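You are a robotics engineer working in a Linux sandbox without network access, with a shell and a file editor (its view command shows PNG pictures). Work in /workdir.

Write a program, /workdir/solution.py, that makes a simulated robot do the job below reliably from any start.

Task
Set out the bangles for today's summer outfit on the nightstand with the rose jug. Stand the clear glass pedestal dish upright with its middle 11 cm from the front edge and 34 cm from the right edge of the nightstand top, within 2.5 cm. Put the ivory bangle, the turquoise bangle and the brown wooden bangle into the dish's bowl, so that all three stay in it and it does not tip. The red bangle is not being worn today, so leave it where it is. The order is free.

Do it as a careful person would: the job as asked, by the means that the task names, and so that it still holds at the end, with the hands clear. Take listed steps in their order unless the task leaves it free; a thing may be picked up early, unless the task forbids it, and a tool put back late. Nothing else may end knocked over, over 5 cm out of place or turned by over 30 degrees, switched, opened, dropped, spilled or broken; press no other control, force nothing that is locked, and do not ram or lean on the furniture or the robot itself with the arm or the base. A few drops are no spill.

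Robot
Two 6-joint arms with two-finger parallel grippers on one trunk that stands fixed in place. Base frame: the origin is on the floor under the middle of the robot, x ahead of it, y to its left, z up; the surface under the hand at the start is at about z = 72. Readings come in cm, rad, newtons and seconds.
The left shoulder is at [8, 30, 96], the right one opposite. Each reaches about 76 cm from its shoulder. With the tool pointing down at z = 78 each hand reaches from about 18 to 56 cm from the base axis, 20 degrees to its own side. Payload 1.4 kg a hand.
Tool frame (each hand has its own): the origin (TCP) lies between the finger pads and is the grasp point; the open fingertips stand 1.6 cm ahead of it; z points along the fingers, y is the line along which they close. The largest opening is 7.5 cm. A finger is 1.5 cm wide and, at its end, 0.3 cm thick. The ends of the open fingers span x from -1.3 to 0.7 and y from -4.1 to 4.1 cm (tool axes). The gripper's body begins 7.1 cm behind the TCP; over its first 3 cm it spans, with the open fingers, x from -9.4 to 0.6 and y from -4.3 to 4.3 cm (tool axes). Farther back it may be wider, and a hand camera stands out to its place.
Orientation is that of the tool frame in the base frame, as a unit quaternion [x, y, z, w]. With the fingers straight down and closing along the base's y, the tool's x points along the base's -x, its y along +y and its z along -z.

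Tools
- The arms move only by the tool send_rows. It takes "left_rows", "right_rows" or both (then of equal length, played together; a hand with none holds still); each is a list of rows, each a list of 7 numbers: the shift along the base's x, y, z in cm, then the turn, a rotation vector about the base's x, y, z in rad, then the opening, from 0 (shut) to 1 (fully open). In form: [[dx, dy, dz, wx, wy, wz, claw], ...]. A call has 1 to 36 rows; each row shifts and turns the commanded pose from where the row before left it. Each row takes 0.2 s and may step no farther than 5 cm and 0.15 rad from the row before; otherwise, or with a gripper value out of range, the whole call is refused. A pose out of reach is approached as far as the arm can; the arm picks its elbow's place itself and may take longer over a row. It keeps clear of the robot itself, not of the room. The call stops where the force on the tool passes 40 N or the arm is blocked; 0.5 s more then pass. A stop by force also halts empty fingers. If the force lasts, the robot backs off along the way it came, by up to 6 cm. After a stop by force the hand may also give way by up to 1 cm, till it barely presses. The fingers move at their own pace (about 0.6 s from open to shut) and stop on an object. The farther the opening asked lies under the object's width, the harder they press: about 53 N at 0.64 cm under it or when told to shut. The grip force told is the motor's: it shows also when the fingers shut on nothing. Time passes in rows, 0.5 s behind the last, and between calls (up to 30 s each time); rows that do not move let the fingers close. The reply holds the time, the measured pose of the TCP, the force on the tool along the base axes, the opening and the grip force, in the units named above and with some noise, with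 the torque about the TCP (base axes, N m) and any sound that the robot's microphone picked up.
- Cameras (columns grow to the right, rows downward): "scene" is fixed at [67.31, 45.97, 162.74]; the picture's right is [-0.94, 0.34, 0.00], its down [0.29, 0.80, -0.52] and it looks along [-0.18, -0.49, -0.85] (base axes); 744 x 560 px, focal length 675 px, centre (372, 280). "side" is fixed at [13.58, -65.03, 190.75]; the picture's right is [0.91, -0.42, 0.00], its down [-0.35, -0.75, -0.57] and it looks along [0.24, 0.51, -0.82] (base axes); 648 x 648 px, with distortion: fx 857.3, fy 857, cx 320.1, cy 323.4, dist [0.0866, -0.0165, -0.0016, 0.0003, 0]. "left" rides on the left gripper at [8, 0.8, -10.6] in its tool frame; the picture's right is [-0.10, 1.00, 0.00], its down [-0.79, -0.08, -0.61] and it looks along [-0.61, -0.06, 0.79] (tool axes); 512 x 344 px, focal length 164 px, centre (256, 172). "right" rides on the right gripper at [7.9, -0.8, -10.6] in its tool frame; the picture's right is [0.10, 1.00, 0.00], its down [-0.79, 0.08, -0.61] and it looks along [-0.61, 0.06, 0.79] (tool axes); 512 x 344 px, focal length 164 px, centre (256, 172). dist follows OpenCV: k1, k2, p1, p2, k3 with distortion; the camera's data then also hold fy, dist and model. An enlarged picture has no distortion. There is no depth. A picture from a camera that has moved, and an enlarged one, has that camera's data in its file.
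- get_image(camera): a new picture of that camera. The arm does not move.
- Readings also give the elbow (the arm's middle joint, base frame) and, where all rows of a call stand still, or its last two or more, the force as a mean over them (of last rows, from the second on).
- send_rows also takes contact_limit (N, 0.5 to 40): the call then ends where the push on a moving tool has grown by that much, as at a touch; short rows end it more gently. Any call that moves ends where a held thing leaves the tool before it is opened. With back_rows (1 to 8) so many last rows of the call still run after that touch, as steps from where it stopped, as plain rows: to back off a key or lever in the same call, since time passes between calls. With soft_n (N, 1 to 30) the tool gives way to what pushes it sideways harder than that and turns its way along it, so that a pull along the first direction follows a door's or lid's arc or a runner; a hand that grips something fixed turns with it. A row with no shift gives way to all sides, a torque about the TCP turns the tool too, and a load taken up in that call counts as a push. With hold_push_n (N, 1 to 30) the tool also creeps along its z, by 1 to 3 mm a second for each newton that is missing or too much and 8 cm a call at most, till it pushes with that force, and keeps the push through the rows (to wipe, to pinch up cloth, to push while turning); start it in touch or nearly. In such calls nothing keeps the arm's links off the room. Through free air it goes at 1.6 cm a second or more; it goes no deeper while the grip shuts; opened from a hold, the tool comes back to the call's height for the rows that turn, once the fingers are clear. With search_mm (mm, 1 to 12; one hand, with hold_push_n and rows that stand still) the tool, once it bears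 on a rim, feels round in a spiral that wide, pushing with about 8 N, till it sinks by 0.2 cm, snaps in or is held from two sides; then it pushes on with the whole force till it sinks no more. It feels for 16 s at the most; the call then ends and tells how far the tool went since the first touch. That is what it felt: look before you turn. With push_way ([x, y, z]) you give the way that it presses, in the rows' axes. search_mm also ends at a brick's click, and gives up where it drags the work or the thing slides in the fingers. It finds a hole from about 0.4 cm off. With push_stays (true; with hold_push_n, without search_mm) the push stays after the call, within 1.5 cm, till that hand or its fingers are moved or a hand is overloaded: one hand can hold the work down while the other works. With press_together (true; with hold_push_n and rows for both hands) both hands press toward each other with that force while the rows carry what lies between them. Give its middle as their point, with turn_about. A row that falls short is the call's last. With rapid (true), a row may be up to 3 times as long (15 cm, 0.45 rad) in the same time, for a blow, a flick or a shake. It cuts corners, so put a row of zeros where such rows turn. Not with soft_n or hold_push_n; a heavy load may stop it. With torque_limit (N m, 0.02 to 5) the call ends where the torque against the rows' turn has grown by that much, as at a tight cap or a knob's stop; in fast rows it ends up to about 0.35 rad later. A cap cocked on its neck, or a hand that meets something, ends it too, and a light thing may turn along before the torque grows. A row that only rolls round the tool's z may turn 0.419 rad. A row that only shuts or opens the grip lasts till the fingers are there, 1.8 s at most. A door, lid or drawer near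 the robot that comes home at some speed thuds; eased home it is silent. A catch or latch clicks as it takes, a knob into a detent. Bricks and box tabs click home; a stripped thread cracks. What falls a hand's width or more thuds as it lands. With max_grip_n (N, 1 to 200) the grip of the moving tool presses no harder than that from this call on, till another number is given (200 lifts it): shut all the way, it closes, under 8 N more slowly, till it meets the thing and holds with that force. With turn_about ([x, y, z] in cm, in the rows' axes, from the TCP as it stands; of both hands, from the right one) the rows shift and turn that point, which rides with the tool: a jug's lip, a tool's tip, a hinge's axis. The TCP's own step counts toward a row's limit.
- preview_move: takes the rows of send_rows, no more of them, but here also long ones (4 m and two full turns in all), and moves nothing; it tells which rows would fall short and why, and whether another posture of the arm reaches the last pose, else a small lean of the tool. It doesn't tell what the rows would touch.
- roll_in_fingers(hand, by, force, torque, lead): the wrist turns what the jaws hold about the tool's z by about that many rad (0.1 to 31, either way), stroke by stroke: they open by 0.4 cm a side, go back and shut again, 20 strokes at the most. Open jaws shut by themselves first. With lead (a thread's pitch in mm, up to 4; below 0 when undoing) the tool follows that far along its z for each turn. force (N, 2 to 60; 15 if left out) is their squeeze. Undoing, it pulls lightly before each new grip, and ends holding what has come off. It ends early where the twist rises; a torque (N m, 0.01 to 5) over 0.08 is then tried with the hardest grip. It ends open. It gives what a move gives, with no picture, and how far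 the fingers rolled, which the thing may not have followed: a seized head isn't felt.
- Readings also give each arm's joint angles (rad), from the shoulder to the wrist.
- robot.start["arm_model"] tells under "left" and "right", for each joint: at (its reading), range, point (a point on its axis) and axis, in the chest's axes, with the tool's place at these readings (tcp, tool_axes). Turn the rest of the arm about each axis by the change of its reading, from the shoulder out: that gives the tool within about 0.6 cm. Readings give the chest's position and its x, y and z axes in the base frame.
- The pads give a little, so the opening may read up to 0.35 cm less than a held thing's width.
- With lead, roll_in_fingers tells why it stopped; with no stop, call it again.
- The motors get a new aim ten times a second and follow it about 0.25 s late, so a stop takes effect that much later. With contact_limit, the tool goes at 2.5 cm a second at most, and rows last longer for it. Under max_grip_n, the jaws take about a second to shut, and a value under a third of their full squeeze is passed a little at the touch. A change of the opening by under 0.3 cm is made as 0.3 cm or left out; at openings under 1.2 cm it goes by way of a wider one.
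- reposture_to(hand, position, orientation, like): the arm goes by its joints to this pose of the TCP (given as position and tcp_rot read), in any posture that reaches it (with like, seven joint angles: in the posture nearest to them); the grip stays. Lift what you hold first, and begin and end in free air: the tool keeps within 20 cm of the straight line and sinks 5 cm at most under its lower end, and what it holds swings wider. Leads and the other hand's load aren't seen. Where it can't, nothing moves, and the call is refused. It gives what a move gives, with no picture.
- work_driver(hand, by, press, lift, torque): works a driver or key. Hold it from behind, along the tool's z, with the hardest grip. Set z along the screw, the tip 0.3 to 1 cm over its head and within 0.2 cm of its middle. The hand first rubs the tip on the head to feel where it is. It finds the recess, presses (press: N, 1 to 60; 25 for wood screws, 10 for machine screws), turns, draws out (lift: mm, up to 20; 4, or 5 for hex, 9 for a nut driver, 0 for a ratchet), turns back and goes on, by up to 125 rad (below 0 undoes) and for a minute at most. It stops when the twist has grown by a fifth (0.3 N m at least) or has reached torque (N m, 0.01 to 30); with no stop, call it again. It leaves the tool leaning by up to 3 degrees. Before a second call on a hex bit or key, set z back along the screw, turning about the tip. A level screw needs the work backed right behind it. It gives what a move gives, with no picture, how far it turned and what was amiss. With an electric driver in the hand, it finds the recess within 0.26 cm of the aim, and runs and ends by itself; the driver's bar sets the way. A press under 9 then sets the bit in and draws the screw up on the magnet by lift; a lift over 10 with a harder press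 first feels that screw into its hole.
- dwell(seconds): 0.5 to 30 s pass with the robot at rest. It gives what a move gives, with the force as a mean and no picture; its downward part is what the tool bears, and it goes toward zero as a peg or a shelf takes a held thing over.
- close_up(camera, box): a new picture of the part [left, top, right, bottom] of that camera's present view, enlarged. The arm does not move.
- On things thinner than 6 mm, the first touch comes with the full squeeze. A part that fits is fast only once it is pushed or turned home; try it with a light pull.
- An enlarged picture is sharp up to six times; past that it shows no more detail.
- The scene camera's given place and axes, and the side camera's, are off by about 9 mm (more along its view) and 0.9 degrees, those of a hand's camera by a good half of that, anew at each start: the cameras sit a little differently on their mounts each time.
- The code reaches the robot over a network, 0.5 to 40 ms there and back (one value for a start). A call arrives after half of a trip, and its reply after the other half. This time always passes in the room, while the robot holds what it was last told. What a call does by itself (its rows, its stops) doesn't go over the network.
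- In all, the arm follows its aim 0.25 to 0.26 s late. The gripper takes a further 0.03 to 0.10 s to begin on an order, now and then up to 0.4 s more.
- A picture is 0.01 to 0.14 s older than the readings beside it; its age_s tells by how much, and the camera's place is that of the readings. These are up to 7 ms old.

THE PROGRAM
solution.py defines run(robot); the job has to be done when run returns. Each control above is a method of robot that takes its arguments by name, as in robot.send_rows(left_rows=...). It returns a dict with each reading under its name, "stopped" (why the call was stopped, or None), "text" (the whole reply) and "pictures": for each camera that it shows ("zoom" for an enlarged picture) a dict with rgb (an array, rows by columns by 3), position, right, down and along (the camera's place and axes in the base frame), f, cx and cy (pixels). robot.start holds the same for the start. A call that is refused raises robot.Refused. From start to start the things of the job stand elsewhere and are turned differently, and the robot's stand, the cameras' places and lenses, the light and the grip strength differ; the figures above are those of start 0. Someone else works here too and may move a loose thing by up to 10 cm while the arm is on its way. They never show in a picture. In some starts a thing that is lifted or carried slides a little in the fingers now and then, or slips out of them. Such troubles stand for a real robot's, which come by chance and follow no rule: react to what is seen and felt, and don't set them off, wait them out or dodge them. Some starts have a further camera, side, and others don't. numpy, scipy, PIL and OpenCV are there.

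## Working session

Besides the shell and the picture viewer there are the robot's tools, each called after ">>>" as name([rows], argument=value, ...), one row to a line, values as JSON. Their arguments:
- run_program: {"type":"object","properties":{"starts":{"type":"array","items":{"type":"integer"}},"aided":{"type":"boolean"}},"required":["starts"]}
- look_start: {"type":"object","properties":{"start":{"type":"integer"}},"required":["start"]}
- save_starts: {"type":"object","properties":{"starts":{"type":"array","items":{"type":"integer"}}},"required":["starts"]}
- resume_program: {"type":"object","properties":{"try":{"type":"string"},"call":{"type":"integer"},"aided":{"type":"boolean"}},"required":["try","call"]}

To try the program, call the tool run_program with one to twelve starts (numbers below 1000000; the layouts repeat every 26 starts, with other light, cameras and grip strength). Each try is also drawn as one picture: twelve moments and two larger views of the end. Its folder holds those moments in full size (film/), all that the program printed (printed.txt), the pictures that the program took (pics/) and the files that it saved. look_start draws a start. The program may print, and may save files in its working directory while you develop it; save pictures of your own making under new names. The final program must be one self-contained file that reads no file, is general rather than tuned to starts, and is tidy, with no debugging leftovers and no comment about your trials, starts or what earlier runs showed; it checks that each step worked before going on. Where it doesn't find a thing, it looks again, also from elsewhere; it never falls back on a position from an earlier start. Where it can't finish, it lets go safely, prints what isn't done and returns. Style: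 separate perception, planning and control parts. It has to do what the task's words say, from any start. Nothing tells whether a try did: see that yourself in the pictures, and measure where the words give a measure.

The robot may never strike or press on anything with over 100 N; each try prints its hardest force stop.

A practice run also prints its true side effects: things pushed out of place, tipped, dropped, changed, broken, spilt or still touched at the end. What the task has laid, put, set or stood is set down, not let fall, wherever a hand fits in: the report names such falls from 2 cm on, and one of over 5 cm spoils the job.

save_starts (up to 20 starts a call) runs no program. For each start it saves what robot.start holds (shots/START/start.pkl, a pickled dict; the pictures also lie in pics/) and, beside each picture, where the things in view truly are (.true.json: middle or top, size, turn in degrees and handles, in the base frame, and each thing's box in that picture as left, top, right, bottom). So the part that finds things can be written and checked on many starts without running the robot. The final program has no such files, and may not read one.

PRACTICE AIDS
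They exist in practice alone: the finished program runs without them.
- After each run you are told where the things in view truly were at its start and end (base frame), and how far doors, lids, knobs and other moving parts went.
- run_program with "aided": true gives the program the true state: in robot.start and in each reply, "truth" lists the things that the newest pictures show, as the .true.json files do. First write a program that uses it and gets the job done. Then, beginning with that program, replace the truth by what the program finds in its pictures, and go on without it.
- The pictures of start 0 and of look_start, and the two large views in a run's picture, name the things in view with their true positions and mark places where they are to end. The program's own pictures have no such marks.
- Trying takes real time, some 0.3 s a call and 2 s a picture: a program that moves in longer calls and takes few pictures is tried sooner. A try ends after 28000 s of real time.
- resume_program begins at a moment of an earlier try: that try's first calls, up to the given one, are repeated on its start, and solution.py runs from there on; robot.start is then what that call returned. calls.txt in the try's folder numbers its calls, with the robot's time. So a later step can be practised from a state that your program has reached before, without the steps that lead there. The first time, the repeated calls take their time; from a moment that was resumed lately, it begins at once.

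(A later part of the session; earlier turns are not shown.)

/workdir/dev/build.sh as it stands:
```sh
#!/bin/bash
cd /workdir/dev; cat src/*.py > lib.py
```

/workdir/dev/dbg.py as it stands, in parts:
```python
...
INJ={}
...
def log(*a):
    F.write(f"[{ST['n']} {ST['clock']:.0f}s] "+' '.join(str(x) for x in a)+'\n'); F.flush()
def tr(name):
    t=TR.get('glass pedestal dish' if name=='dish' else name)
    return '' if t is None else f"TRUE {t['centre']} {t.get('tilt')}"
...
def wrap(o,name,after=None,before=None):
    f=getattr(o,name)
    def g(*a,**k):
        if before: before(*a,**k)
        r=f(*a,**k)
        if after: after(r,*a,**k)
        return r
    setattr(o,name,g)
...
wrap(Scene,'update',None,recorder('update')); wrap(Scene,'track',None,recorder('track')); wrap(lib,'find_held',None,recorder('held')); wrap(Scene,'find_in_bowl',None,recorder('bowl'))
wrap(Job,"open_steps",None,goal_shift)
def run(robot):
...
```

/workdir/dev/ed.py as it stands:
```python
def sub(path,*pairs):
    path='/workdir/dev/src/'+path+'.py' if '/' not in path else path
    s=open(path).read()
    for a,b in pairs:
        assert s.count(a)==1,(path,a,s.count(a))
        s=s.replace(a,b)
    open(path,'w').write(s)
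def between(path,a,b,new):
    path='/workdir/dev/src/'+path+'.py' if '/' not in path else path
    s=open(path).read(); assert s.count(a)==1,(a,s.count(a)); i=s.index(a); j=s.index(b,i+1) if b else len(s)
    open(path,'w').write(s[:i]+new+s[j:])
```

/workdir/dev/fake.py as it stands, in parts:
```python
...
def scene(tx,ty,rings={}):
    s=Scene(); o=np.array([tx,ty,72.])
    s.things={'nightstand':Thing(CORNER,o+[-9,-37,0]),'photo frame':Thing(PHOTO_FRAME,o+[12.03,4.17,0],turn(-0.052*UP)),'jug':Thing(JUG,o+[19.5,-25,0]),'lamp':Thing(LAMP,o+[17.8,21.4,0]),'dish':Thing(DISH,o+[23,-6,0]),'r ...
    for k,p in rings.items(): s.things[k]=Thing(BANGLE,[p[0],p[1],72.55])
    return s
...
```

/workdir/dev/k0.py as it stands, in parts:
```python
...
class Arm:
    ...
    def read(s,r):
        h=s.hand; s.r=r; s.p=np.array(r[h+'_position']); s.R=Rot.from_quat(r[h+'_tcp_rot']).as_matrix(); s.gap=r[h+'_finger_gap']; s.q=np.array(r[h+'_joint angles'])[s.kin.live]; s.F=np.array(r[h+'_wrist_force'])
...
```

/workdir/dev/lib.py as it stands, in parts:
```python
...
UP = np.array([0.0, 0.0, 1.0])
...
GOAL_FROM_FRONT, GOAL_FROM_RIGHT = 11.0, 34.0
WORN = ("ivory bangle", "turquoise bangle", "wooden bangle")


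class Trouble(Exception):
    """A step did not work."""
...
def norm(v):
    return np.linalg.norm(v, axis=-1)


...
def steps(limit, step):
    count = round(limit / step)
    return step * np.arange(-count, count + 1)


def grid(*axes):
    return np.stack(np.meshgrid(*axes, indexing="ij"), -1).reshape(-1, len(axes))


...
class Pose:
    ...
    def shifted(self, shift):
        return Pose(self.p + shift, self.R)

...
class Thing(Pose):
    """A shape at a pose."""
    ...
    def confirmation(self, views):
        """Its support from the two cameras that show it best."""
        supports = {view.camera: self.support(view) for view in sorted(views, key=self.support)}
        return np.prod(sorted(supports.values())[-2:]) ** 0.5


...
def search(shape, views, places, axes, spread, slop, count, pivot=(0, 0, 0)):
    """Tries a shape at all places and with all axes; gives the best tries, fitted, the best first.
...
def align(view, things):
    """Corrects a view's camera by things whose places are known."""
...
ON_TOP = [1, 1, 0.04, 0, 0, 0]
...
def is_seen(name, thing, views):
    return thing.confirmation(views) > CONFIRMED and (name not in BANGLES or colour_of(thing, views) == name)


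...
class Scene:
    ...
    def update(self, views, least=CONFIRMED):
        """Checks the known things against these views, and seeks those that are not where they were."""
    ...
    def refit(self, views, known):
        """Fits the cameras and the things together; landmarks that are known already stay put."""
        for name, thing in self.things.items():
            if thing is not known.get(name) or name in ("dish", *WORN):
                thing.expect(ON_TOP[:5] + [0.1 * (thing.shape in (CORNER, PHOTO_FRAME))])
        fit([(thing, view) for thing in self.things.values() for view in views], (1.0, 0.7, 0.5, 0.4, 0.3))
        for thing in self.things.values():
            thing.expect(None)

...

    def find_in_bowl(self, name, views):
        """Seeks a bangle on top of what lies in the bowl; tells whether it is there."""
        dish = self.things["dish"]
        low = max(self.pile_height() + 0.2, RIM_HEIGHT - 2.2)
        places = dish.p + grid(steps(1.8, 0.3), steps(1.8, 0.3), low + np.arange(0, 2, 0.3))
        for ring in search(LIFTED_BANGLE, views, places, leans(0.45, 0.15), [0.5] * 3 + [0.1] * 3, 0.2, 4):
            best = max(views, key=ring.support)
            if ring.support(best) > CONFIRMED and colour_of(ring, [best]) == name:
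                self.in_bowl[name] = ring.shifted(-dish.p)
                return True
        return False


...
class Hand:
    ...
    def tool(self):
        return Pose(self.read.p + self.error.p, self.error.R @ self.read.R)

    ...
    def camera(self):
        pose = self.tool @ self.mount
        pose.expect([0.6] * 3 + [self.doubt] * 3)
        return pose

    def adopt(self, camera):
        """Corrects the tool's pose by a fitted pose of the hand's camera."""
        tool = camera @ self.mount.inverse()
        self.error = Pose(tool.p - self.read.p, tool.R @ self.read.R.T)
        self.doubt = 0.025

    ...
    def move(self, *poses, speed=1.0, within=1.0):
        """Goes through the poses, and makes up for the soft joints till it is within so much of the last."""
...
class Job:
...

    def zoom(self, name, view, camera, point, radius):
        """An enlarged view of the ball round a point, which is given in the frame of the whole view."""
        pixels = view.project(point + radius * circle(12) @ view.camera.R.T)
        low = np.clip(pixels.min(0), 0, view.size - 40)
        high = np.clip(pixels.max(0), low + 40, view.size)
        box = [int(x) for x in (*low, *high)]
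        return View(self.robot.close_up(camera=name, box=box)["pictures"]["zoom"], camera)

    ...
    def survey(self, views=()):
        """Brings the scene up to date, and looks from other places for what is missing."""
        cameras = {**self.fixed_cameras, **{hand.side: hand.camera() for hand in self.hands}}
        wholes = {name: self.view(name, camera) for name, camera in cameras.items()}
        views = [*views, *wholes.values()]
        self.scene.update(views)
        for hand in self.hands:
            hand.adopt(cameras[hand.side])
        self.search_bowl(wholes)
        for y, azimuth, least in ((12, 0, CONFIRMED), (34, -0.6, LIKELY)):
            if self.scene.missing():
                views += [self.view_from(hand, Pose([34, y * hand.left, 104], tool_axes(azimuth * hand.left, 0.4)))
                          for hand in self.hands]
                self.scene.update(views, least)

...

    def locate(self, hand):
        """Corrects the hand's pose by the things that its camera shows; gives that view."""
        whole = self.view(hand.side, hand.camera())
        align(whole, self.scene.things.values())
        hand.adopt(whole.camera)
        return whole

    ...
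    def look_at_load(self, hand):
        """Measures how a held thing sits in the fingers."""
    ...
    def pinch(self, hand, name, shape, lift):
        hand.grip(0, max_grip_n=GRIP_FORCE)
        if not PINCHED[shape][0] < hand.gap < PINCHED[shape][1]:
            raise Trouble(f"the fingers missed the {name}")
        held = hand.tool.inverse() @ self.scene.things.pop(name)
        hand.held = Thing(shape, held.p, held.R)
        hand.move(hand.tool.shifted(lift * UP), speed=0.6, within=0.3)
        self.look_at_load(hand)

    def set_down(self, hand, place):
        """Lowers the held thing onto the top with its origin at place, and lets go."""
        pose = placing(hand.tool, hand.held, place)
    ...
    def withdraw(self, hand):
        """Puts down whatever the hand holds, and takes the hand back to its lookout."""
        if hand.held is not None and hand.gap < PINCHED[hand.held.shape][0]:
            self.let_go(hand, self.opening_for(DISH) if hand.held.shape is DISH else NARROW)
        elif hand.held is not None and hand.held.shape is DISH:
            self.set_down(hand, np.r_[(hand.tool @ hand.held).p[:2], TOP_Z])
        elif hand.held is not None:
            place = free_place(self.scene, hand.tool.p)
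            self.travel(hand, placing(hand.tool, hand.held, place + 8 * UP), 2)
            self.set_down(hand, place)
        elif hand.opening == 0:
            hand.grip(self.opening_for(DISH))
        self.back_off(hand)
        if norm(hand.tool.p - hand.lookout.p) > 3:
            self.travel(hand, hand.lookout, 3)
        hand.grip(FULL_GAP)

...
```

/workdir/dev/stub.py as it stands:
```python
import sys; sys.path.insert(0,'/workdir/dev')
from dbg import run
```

```bash
cd /workdir/dev; cp lib.py fallback_v7.py; python - <<'E'
from ed import *
sub('e_survey',("    def find_in_bowl(self, name, views):",'''    def find_moved(self, views):
        """Notes the loose things that these views show at a new place, and gives their names.

        A thing that is hidden by an arm counts as not moved.
        """
        for view in views:
            align(view, self.things.values())
        moved = {}
        for name, old in self.things.items():
            if name in LOOSE and not is_seen(name, old, views):
                places = old.p + grid(steps(12, 0.5), steps(12, 0.5), [0])
                for new in search(old.shape, views, places, [old.R], ON_TOP, 0.5, 4):
                    if norm(new.p - old.p) > 2 and is_seen(name, new, views):
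                        moved.setdefault(name, Thing(old.shape, new.p))
        self.things.update(moved)
        return list(moved)

    def find_in_bowl(self, name, views):'''),
('name in ("dish", *WORN):','name in LOOSE:'))
sub('a_head',('WORN = ("ivory bangle", "turquoise bangle", "wooden bangle")\n','WORN = ("ivory bangle", "turquoise bangle", "wooden bangle")\nLOOSE = ("dish", *WORN)\n'))
sub('h_hand',('''    def zoom(self, name, view''','''    def all_views(self):
        cameras = {**self.fixed_cameras, **{hand.side: hand.camera() for hand in self.hands}}
        return {name: self.view(name, camera) for name, camera in cameras.items()}

    def zoom(self, name, view'''),
('''        cameras = {**self.fixed_cameras, **{hand.side: hand.camera() for hand in self.hands}}
        wholes = {name: self.view(name, camera) for name, camera in cameras.items()}
        views = [*views''','''        wholes = self.all_views()
        views = [*views'''),
("hand.adopt(cameras[hand.side])","hand.adopt(wholes[hand.side].camera)"),
('''    def locate(self, hand):''','''    def glance(self):
        """Looks round in the midst of a step; gives the names of the things that have been moved."""
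        return self.scene.find_moved(self.all_views().values())

    def locate(self, hand):'''),
('''        hand.move(hand.tool.shifted(lift * UP), speed=0.6, within=0.3)
        self.look_at_load(hand)
''','''        hand.move(hand.tool.shifted(lift * UP), speed=0.6, within=0.3)
        self.look_at_load(hand)
        if moved := self.glance():
            raise Trouble(f"the {moved[0]} has moved")
'''),
('''        elif hand.held is not None:
            place = free_place''','''        elif hand.held is not None:
            self.glance()
            place = free_place'''))
s=open('dbg.py').read()
s=s.replace('''wrap(Job,"open_steps"''','''def b_moved(s,views):
    ST['t0']=time.process_time()
    if INJ.get('misplace'):
        INJ['misplace'][0][0]-=1
        if INJ['misplace'][0][0]<=0:
            _,k,dx,dy=INJ['misplace'].pop(0); log('INJECT misplace',k); t=s.things[k]; s.things[k]=Thing(t.shape,t.p+[dx,dy,0])
def a_moved(r,s,views):
    log('glance',r,' '.join(f"{k[:5]}{t.p[:2].round(1)}{t.confirmation(views):.2f}" for k,t in s.things.items() if k in LOOSE),'cpu %.1f'%(time.process_time()-ST['t0']),tr('dish'))
wrap(Scene,'find_moved',a_moved,b_moved)
wrap(Job,"open_steps"''')
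open('dbg.py','w').write(s)
E
echo '{"140":{"misplace":[[1,"turquoise bangle",-3,7],[2,"dish",-5,-8]]}, "141":{"misplace":[[3,"dish",4,-6],[3,"dish",-6,7]]}}' > inject.json
sh build.sh; python -c "import lib, dbg"; awk 'length>120' lib.py; cp stub.py ../solution.py
```

```text
(no output)
```

>>> run_program(starts=[218,224,140,141], aided=true)

```text
start 218: the program ran to its end; ended at 292 s after 317 calls; force stops 0; side effects: none; picture: runs/033_start218/film.png
truly, at the start (base frame, cm): glass pedestal dish middle [68.0, -1.5, 78.4], turned -90.0 degrees; right nightstand top top [45.0, 4.5, 72.0], turned -90.0 degrees; ivory bangle middle [40.7, -11.4, 72.5], turned -179.0 degrees; glass compote top [68.0, -1.5, 80.9], turned -90.0 degrees; turquoise bangle middle [39.8, 13.1, 72.5], turned -17.0 degrees; wooden bangle middle [45.2, 31.3, 72.5], turned -132.0 degrees; red bangle middle [42.0, -23.0, 72.6], turned -90.0 degrees; dried petal ball middle [64.5, -20.5, 84.8], turned -90.0 degrees; lace doily middle [60.5, -20.5, 72.0], its own corners [[55.0, -10.2, 72.1], [50.2, -26.0, 72.1], [70.8, -26.0, 72.1], [70.9, -15.0, 72.1]], 100% lying open; rose jug middle [65.1, -22.1, 79.0], turned -70.0 degrees; right bedside lamp middle [62.8, 25.9, 89.4], turned -90.0 degrees; white octagonal photo frame middle [61.6, 8.4, 81.5], turned -93.0 degrees; right lamp switch middle [69.2, 21.4, 77.1], turned to 12.0 degrees (shut -12.0, open 12.0); right felt-lined drawer middle [53.3, 4.5, 64.1], slid to 0.0 (shut 0.0, open 27.0)
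truly, at the end (base frame, cm): glass pedestal dish middle [47.7, 1.9, 78.4], turned -74.0 degrees; right nightstand top top [45.0, 4.5, 72.0], turned -90.0 degrees; ivory bangle middle [47.6, 1.9, 83.1], turned -167.0 degrees; glass compote top [47.7, 1.9, 80.9], turned -74.0 degrees; turquoise bangle middle [47.4, 1.6, 84.1], turned -13.0 degrees; wooden bangle middle [47.7, 2.1, 85.1], turned -168.0 degrees; red bangle middle [42.0, -23.0, 72.6], turned -90.0 degrees; dried petal ball middle [64.5, -20.5, 84.8], turned -90.0 degrees; right bedside lamp middle [62.8, 25.9, 89.4], turned -90.0 degrees; white octagonal photo frame middle [61.5, 8.4, 81.5], turned -94.0 degrees; rose jug middle [65.1, -22.1, 79.0], turned -70.0 degrees; lace doily middle [60.5, -20.5, 72.0], its own corners [[55.0, -10.2, 72.1], [50.2, -26.0, 72.1], [70.8, -26.0, 72.1], [70.9, -15.0, 72.1]], 100% lying open; right lamp switch middle [69.2, 21.4, 77.1], turned to 12.0 degrees (shut -12.0, open 12.0); right felt-lined drawer middle [53.3, 4.5, 64.1], slid to 0.0 (shut 0.0, open 27.0)
truly, parts that move: right lamp switch turns from -12 (shut) to 12 (open) degrees: 12 at the start, 12 to 12 on the way, 12 at the end; right felt-lined drawer slides from 0 (shut) to 270 (open) mm: 0 at the start, 0 to 0 on the way, 0 at the end; right pull-out tray slides from 0 (shut) to 260 (open) mm: 0 at the start, 0 to 0 on the way, 0 at the end; upper right bedside drawer slides from 0 (shut) to 300 (open) mm: 0 at the start, 0 to 0 on the way, 0 at the end
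Trouble: the dish is not where it was
Done.

start 224: the program ran to its end; ended at 266 s after 300 calls; force stops 0; side effects: none; picture: runs/033_start224/film.png
truly, at the start (base frame, cm): glass pedestal dish middle [63.0, -1.5, 78.4], turned -90.0 degrees; right nightstand top top [40.0, 4.5, 72.0], turned -90.0 degrees; ivory bangle middle [35.8, -12.3, 72.5], turned 87.0 degrees; glass compote top [63.0, -1.5, 80.9], turned -90.0 degrees; turquoise bangle middle [36.5, 12.2, 72.5], turned -177.0 degrees; wooden bangle middle [37.3, 24.0, 72.5], turned -58.0 degrees; red bangle middle [37.0, -23.0, 72.6], turned -90.0 degrees; dried petal ball middle [59.5, -20.5, 84.8], turned -90.0 degrees; rose jug middle [60.1, -22.1, 79.0], turned -70.0 degrees; lace doily middle [55.5, -20.5, 72.0], its own corners [[50.0, -10.2, 72.1], [45.2, -26.0, 72.1], [65.8, -26.0, 72.1], [65.9, -15.0, 72.1]], 100% lying open; right bedside lamp middle [57.8, 25.9, 89.4], turned -90.0 degrees; white octagonal photo frame middle [56.6, 8.4, 81.5], turned -93.0 degrees; right lamp switch middle [64.2, 21.4, 77.1], turned to 12.0 degrees (shut -12.0, open 12.0); right felt-lined drawer middle [48.3, 4.5, 64.1], slid to 0.0 (shut 0.0, open 27.0)
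truly, at the end (base frame, cm): glass pedestal dish middle [42.2, 1.9, 78.4], turned -68.0 degrees; right nightstand top top [40.0, 4.5, 72.0], turned -90.0 degrees; ivory bangle middle [42.3, 1.8, 83.1], turned 79.0 degrees; glass compote top [42.2, 1.9, 80.9], turned -68.0 degrees; turquoise bangle middle [42.2, 1.7, 84.1], turned 167.0 degrees; wooden bangle middle [42.1, 2.0, 85.1], turned -81.0 degrees; red bangle middle [37.0, -23.0, 72.6], turned -90.0 degrees; dried petal ball middle [59.5, -20.5, 84.8], turned -90.0 degrees; right bedside lamp middle [57.8, 25.9, 89.4], turned -90.0 degrees; white octagonal photo frame middle [56.6, 8.4, 81.5], turned -93.0 degrees; rose jug middle [60.1, -22.1, 79.0], turned -70.0 degrees; lace doily middle [55.5, -20.5, 72.0], its own corners [[50.0, -10.2, 72.1], [45.2, -26.0, 72.1], [65.8, -26.0, 72.1], [65.9, -15.0, 72.1]], 100% lying open; right lamp switch middle [64.2, 21.4, 77.1], turned to 12.0 degrees (shut -12.0, open 12.0); right felt-lined drawer middle [48.3, 4.5, 64.1], slid to 0.0 (shut 0.0, open 27.0)
truly, parts that move: right lamp switch turns from -12 (shut) to 12 (open) degrees: 12 at the start, 12 to 12 on the way, 12 at the end; right felt-lined drawer slides from 0 (shut) to 270 (open) mm: 0 at the start, 0 to 0 on the way, 0 at the end; right pull-out tray slides from 0 (shut) to 260 (open) mm: 0 at the start, 0 to 0 on the way, 0 at the end; upper right bedside drawer slides from 0 (shut) to 300 (open) mm: 0 at the start, 0 to 0 on the way, 0 at the end
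Done.

start 140: the program crashed; ended at 177 s after 182 calls; force stops 0; side effects: glass compote is still touched; picture: runs/033_start140/film.png
truly, at the start (base frame, cm): glass pedestal dish middle [68.0, -1.5, 78.4], turned -90.0 degrees; right nightstand top top [45.0, 4.5, 72.0], turned -90.0 degrees; ivory bangle middle [40.7, -11.4, 72.5], turned -179.0 degrees; glass compote top [68.0, -1.5, 80.9], turned -90.0 degrees; turquoise bangle middle [39.8, 13.1, 72.5], turned -17.0 degrees; wooden bangle middle [45.2, 31.3, 72.5], turned -132.0 degrees; red bangle middle [42.0, -23.0, 72.6], turned -90.0 degrees; dried petal ball middle [64.5, -20.5, 84.8], turned -90.0 degrees; lace doily middle [60.5, -20.5, 72.0], its own corners [[55.0, -10.2, 72.1], [50.2, -26.0, 72.1], [70.8, -26.0, 72.1], [70.9, -15.0, 72.1]], 100% lying open; rose jug middle [65.1, -22.1, 79.0], turned -70.0 degrees; right bedside lamp middle [62.8, 25.9, 89.4], turned -90.0 degrees; white octagonal photo frame middle [61.6, 8.4, 81.5], turned -93.0 degrees; right lamp switch middle [69.2, 21.4, 77.1], turned to 12.0 degrees (shut -12.0, open 12.0); right felt-lined drawer middle [53.3, 4.5, 64.1], slid to 0.0 (shut 0.0, open 27.0)
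truly, at the end (base frame, cm): glass pedestal dish middle [62.5, -9.6, 79.9], turned -75.0 degrees; right nightstand top top [45.0, 4.5, 72.0], turned -90.0 degrees; ivory bangle middle [40.7, -11.4, 72.5], turned -179.0 degrees; glass compote top [62.4, -9.6, 82.3], turned -75.0 degrees; turquoise bangle middle [39.8, 13.1, 72.5], turned -17.0 degrees; wooden bangle middle [45.2, 31.3, 72.5], turned -132.0 degrees; dried petal ball middle [64.5, -20.5, 84.8], turned -90.0 degrees; white octagonal photo frame middle [61.6, 8.4, 81.5], turned -93.0 degrees; rose jug middle [65.1, -22.1, 79.0], turned -70.0 degrees; lace doily middle [60.5, -20.5, 72.0], its own corners [[55.0, -10.2, 72.1], [50.2, -26.0, 72.1], [70.8, -26.0, 72.1], [70.8, -15.0, 72.1]], 100% lying open; right felt-lined drawer middle [53.3, 4.5, 64.1], slid to 0.0 (shut 0.0, open 27.0); red bangle middle [42.0, -23.0, 72.6], turned -90.0 degrees; right pull-out tray middle [57.8, 4.5, 58.3], slid to 0.0 (shut 0.0, open 26.0); right lamp switch middle [69.2, 21.4, 77.1], turned to 12.0 degrees (shut -12.0, open 12.0); right bedside lamp middle [62.8, 25.9, 89.4], turned -90.0 degrees; right tall rose print middle [78.8, 4.5, 120.6], turned -90.0 degrees
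truly, parts that move: right lamp switch turns from -12 (shut) to 12 (open) degrees: 12 at the start, 12 to 12 on the way, 12 at the end; right felt-lined drawer slides from 0 (shut) to 270 (open) mm: 0 at the start, 0 to 0 on the way, 0 at the end; right pull-out tray slides from 0 (shut) to 260 (open) mm: 0 at the start, 0 to 0 on the way, 0 at the end
Trouble: the turquoise bangle has moved
Trouble: something holds the right hand back
Trouble: stopped in row 5 (right hand): the held thing left the tool; the commanded pose is now the measured one
Traceback (most recent call last):
  File "/workdir/dev/dbg.py", line 116, in run
    try: lib.run(Proxy(robot))
         ~~~~~~~^^^^^^^^^^^^^^
  File "/workdir/dev/lib.py", line 1351, in run
    job.work()
    ~~~~~~~~^^
  File "/workdir/dev/lib.py", line 1343, in work
    self.attempt(action, name)
    ~~~~~~~~~~~~^^^^^^^^^^^^^^
  File "/workdir/dev/lib.py", line 1332, in attempt
    action(*arguments)
    ~~~~~~^^^^^^^^^^^^
  File "/workdir/dev/lib.py", line 1251, in stand_dish
    self.pinch(hand, name, DISH, DISH_LIFT)
    ~~~~~~~~~~^^^^^^^^^^^^^^^^^^^^^^^^^^^^^
  File "/workdir/dev/dbg.py", line 61, in g
    r=f(*a,**k)
  File "/workdir/dev/lib.py", line 1198, in pinch
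    if moved := self.glance():
                ~~~~~~~~~~~^^
  File "/workdir/dev/lib.py", line 1126, in glance
    return self.scene.find_moved(self.all_views().values())
           ~~~~~~~~~~~~~~~~~~~~~^^^^^^^^^^^^^^^^^^^^^^^^^^^
  File "/workdir/dev/dbg.py", line 60, in g
    if before: before(*a,**k)
               ~~~~~~^^^^^^^^
  File "/workdir/dev/dbg.py", line 102, in b_moved
    _,k,dx,dy=INJ['misplace'].pop(0); log('INJECT misplace',k); t=s.things[k]; s.things[k]=Thing(t.shape,t.p+[dx,dy,0])
                                                                  ~~~~~~~~^^^
KeyError: 'dish'

start 141: the program ran to its end; ended at 368 s after 412 calls; force stops 0; side effects: none; picture: runs/033_start141/film.png
truly, at the start (base frame, cm): glass pedestal dish middle [68.0, -6.5, 78.4], turned -90.0 degrees; right nightstand top top [45.0, -0.5, 72.0], turned -90.0 degrees; ivory bangle middle [39.2, -17.6, 72.5], turned 93.0 degrees; glass compote top [68.0, -6.5, 80.9], turned -90.0 degrees; turquoise bangle middle [41.9, 8.0, 72.5], turned -179.0 degrees; wooden bangle middle [40.0, 20.1, 72.5], turned -177.0 degrees; red bangle middle [42.0, -28.0, 72.6], turned -90.0 degrees; dried petal ball middle [64.5, -25.5, 84.8], turned -90.0 degrees; right bedside lamp middle [62.8, 20.9, 89.4], turned -90.0 degrees; lace doily middle [60.5, -25.5, 72.0], its own corners [[55.0, -15.2, 72.1], [50.2, -31.0, 72.1], [70.8, -31.0, 72.1], [70.9, -20.0, 72.1]], 100% lying open; rose jug middle [65.1, -27.1, 79.0], turned -70.0 degrees; white octagonal photo frame middle [61.6, 3.4, 81.5], turned -93.0 degrees; right lamp switch middle [69.2, 16.4, 77.1], turned to 12.0 degrees (shut -12.0, open 12.0); right felt-lined drawer middle [53.3, -0.5, 64.1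], slid to 0.0 (shut 0.0, open 27.0)
truly, at the end (base frame, cm): glass pedestal dish middle [47.3, -2.8, 78.4], turned -68.0 degrees; right nightstand top top [45.0, -0.5, 72.0], turned -90.0 degrees; ivory bangle middle [47.3, -2.8, 83.1], turned 107.0 degrees; glass compote top [47.3, -2.8, 80.9], turned -68.0 degrees; turquoise bangle middle [47.3, -2.7, 85.1], turned 179.0 degrees; wooden bangle middle [46.9, -2.8, 84.1], turned 167.0 degrees; red bangle middle [42.0, -28.0, 72.6], turned -90.0 degrees; dried petal ball middle [64.5, -25.5, 84.8], turned -90.0 degrees; right bedside lamp middle [62.8, 20.9, 89.4], turned -90.0 degrees; white octagonal photo frame middle [61.6, 3.4, 81.5], turned -93.0 degrees; rose jug middle [65.1, -27.1, 79.0], turned -70.0 degrees; lace doily middle [60.5, -25.5, 72.0], its own corners [[55.0, -15.2, 72.1], [50.2, -31.0, 72.1], [70.8, -31.0, 72.1], [70.9, -20.0, 72.1]], 100% lying open; right lamp switch middle [69.2, 16.4, 77.1], turned to 12.0 degrees (shut -12.0, open 12.0)
truly, parts that move: right lamp switch turns from -12 (shut) to 12 (open) degrees: 12 at the start, 12 to 12 on the way, 12 at the end; right felt-lined drawer slides from 0 (shut) to 270 (open) mm: 0 at the start, 0 to 0 on the way, 0 at the end; right pull-out tray slides from 0 (shut) to 260 (open) mm: 0 at the start, 0 to 0 on the way, 0 at the end; upper right bedside drawer slides from 0 (shut) to 300 (open) mm: 0 at the start, 0 to 0 on the way, 0 at the end
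Trouble: the dish has moved
Trouble: the dish has moved
Done.
```

```bash
cd /workdir/dev; ls runs | tail -20; cat inject.json; cat judge.py | head -40; cat brief.sh mv.sh
```

```text
{"140":{"misplace":[[1,"turquoise bangle",-3,7],[2,"dish",-5,-8]]}, "141":{"misplace":[[3,"dish",4,-6],[3,"dish",-6,7]]}}
"""per run: calls, troubles, nudges of bystanders seen in the truth records, largest dish tilt while carried"""
import sys,glob,re,rec,numpy as np,os
for d in sorted(glob.glob('/workdir/runs/'+sys.argv[1])):
    L=open(d+'/log.txt').read(); first={}; worst={}
    for f in sorted(glob.glob(d+'/rec_*.pkl'),key=lambda f:f[-7:]):
        for k,t in rec.load(f)['truth'].items():
            if any(w in k for w in ('lamp','frame','jug','red','doily')) and 'centre' in t and 'switch' not in k:
                first.setdefault(k,np.array(t['centre'])); m=np.linalg.norm(first[k]-t['centre'])
                if m>0.15 and m>worst.get(k,(0,))[0]: worst[k]=(round(m,1),f[-7:-4])
    tilt=[int(x) for x in re.findall(r'held \S+ \[ ?[5-9].*TRUE .*\] (\d+)',L)]
    held=[float(x) for x in re.findall(r'held (\d\.\d\d)',L)]; trk=[float(x) for x in re.findall(r'track .* True \[.*?\] (\d\.\d\d)',L)]
    print(os.path.basename(d),L.strip().split('\n')[-1].split(']')[0],'tilt',max(tilt,default=0),'held',min(held,default=0),'track',min(trk,default=0),worst or '',re.findall(r'\[(\d+) \d+s\] Trouble: (.*)',L) or '')
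# condensed log
grep -h "INJ\|Trouble\|PLAN\|bowl \(ivory\|turq\|wood\)\|update\|Not done\|Done\|Error\|before let" /workdir/runs/$1/log.txt | sed -e 's/red b\[[^]]*\][0-9.]*//; s/night\[[^]]*\][0-9.]*//; s/photo\[[^]]*\][0-9.]*//; s/jug\[[^]]*\][0-9.]*//; s/lamp\[[^]]*\][0-9.]*//; s/ bangle//g; s/  */ /g; s/array//' | cut -c1-200
awk -v a=$2 -v b=$3 '/^[0-9]/{p=($1>=a && $1<=b); if(p) printf "\n%s",$0; next} p{printf "%s",$0}' /workdir/runs/$1/moves.txt | sed -e 's/  */ /g' -e 's/\[ /[/g' -e 's/ \]/]/g' -e 's/ n=/ n/' -e 's/got \[[^]]*\] //' | cut -d' ' -f1,4- ; echols: cannot access 'runs': No such file or directory
```

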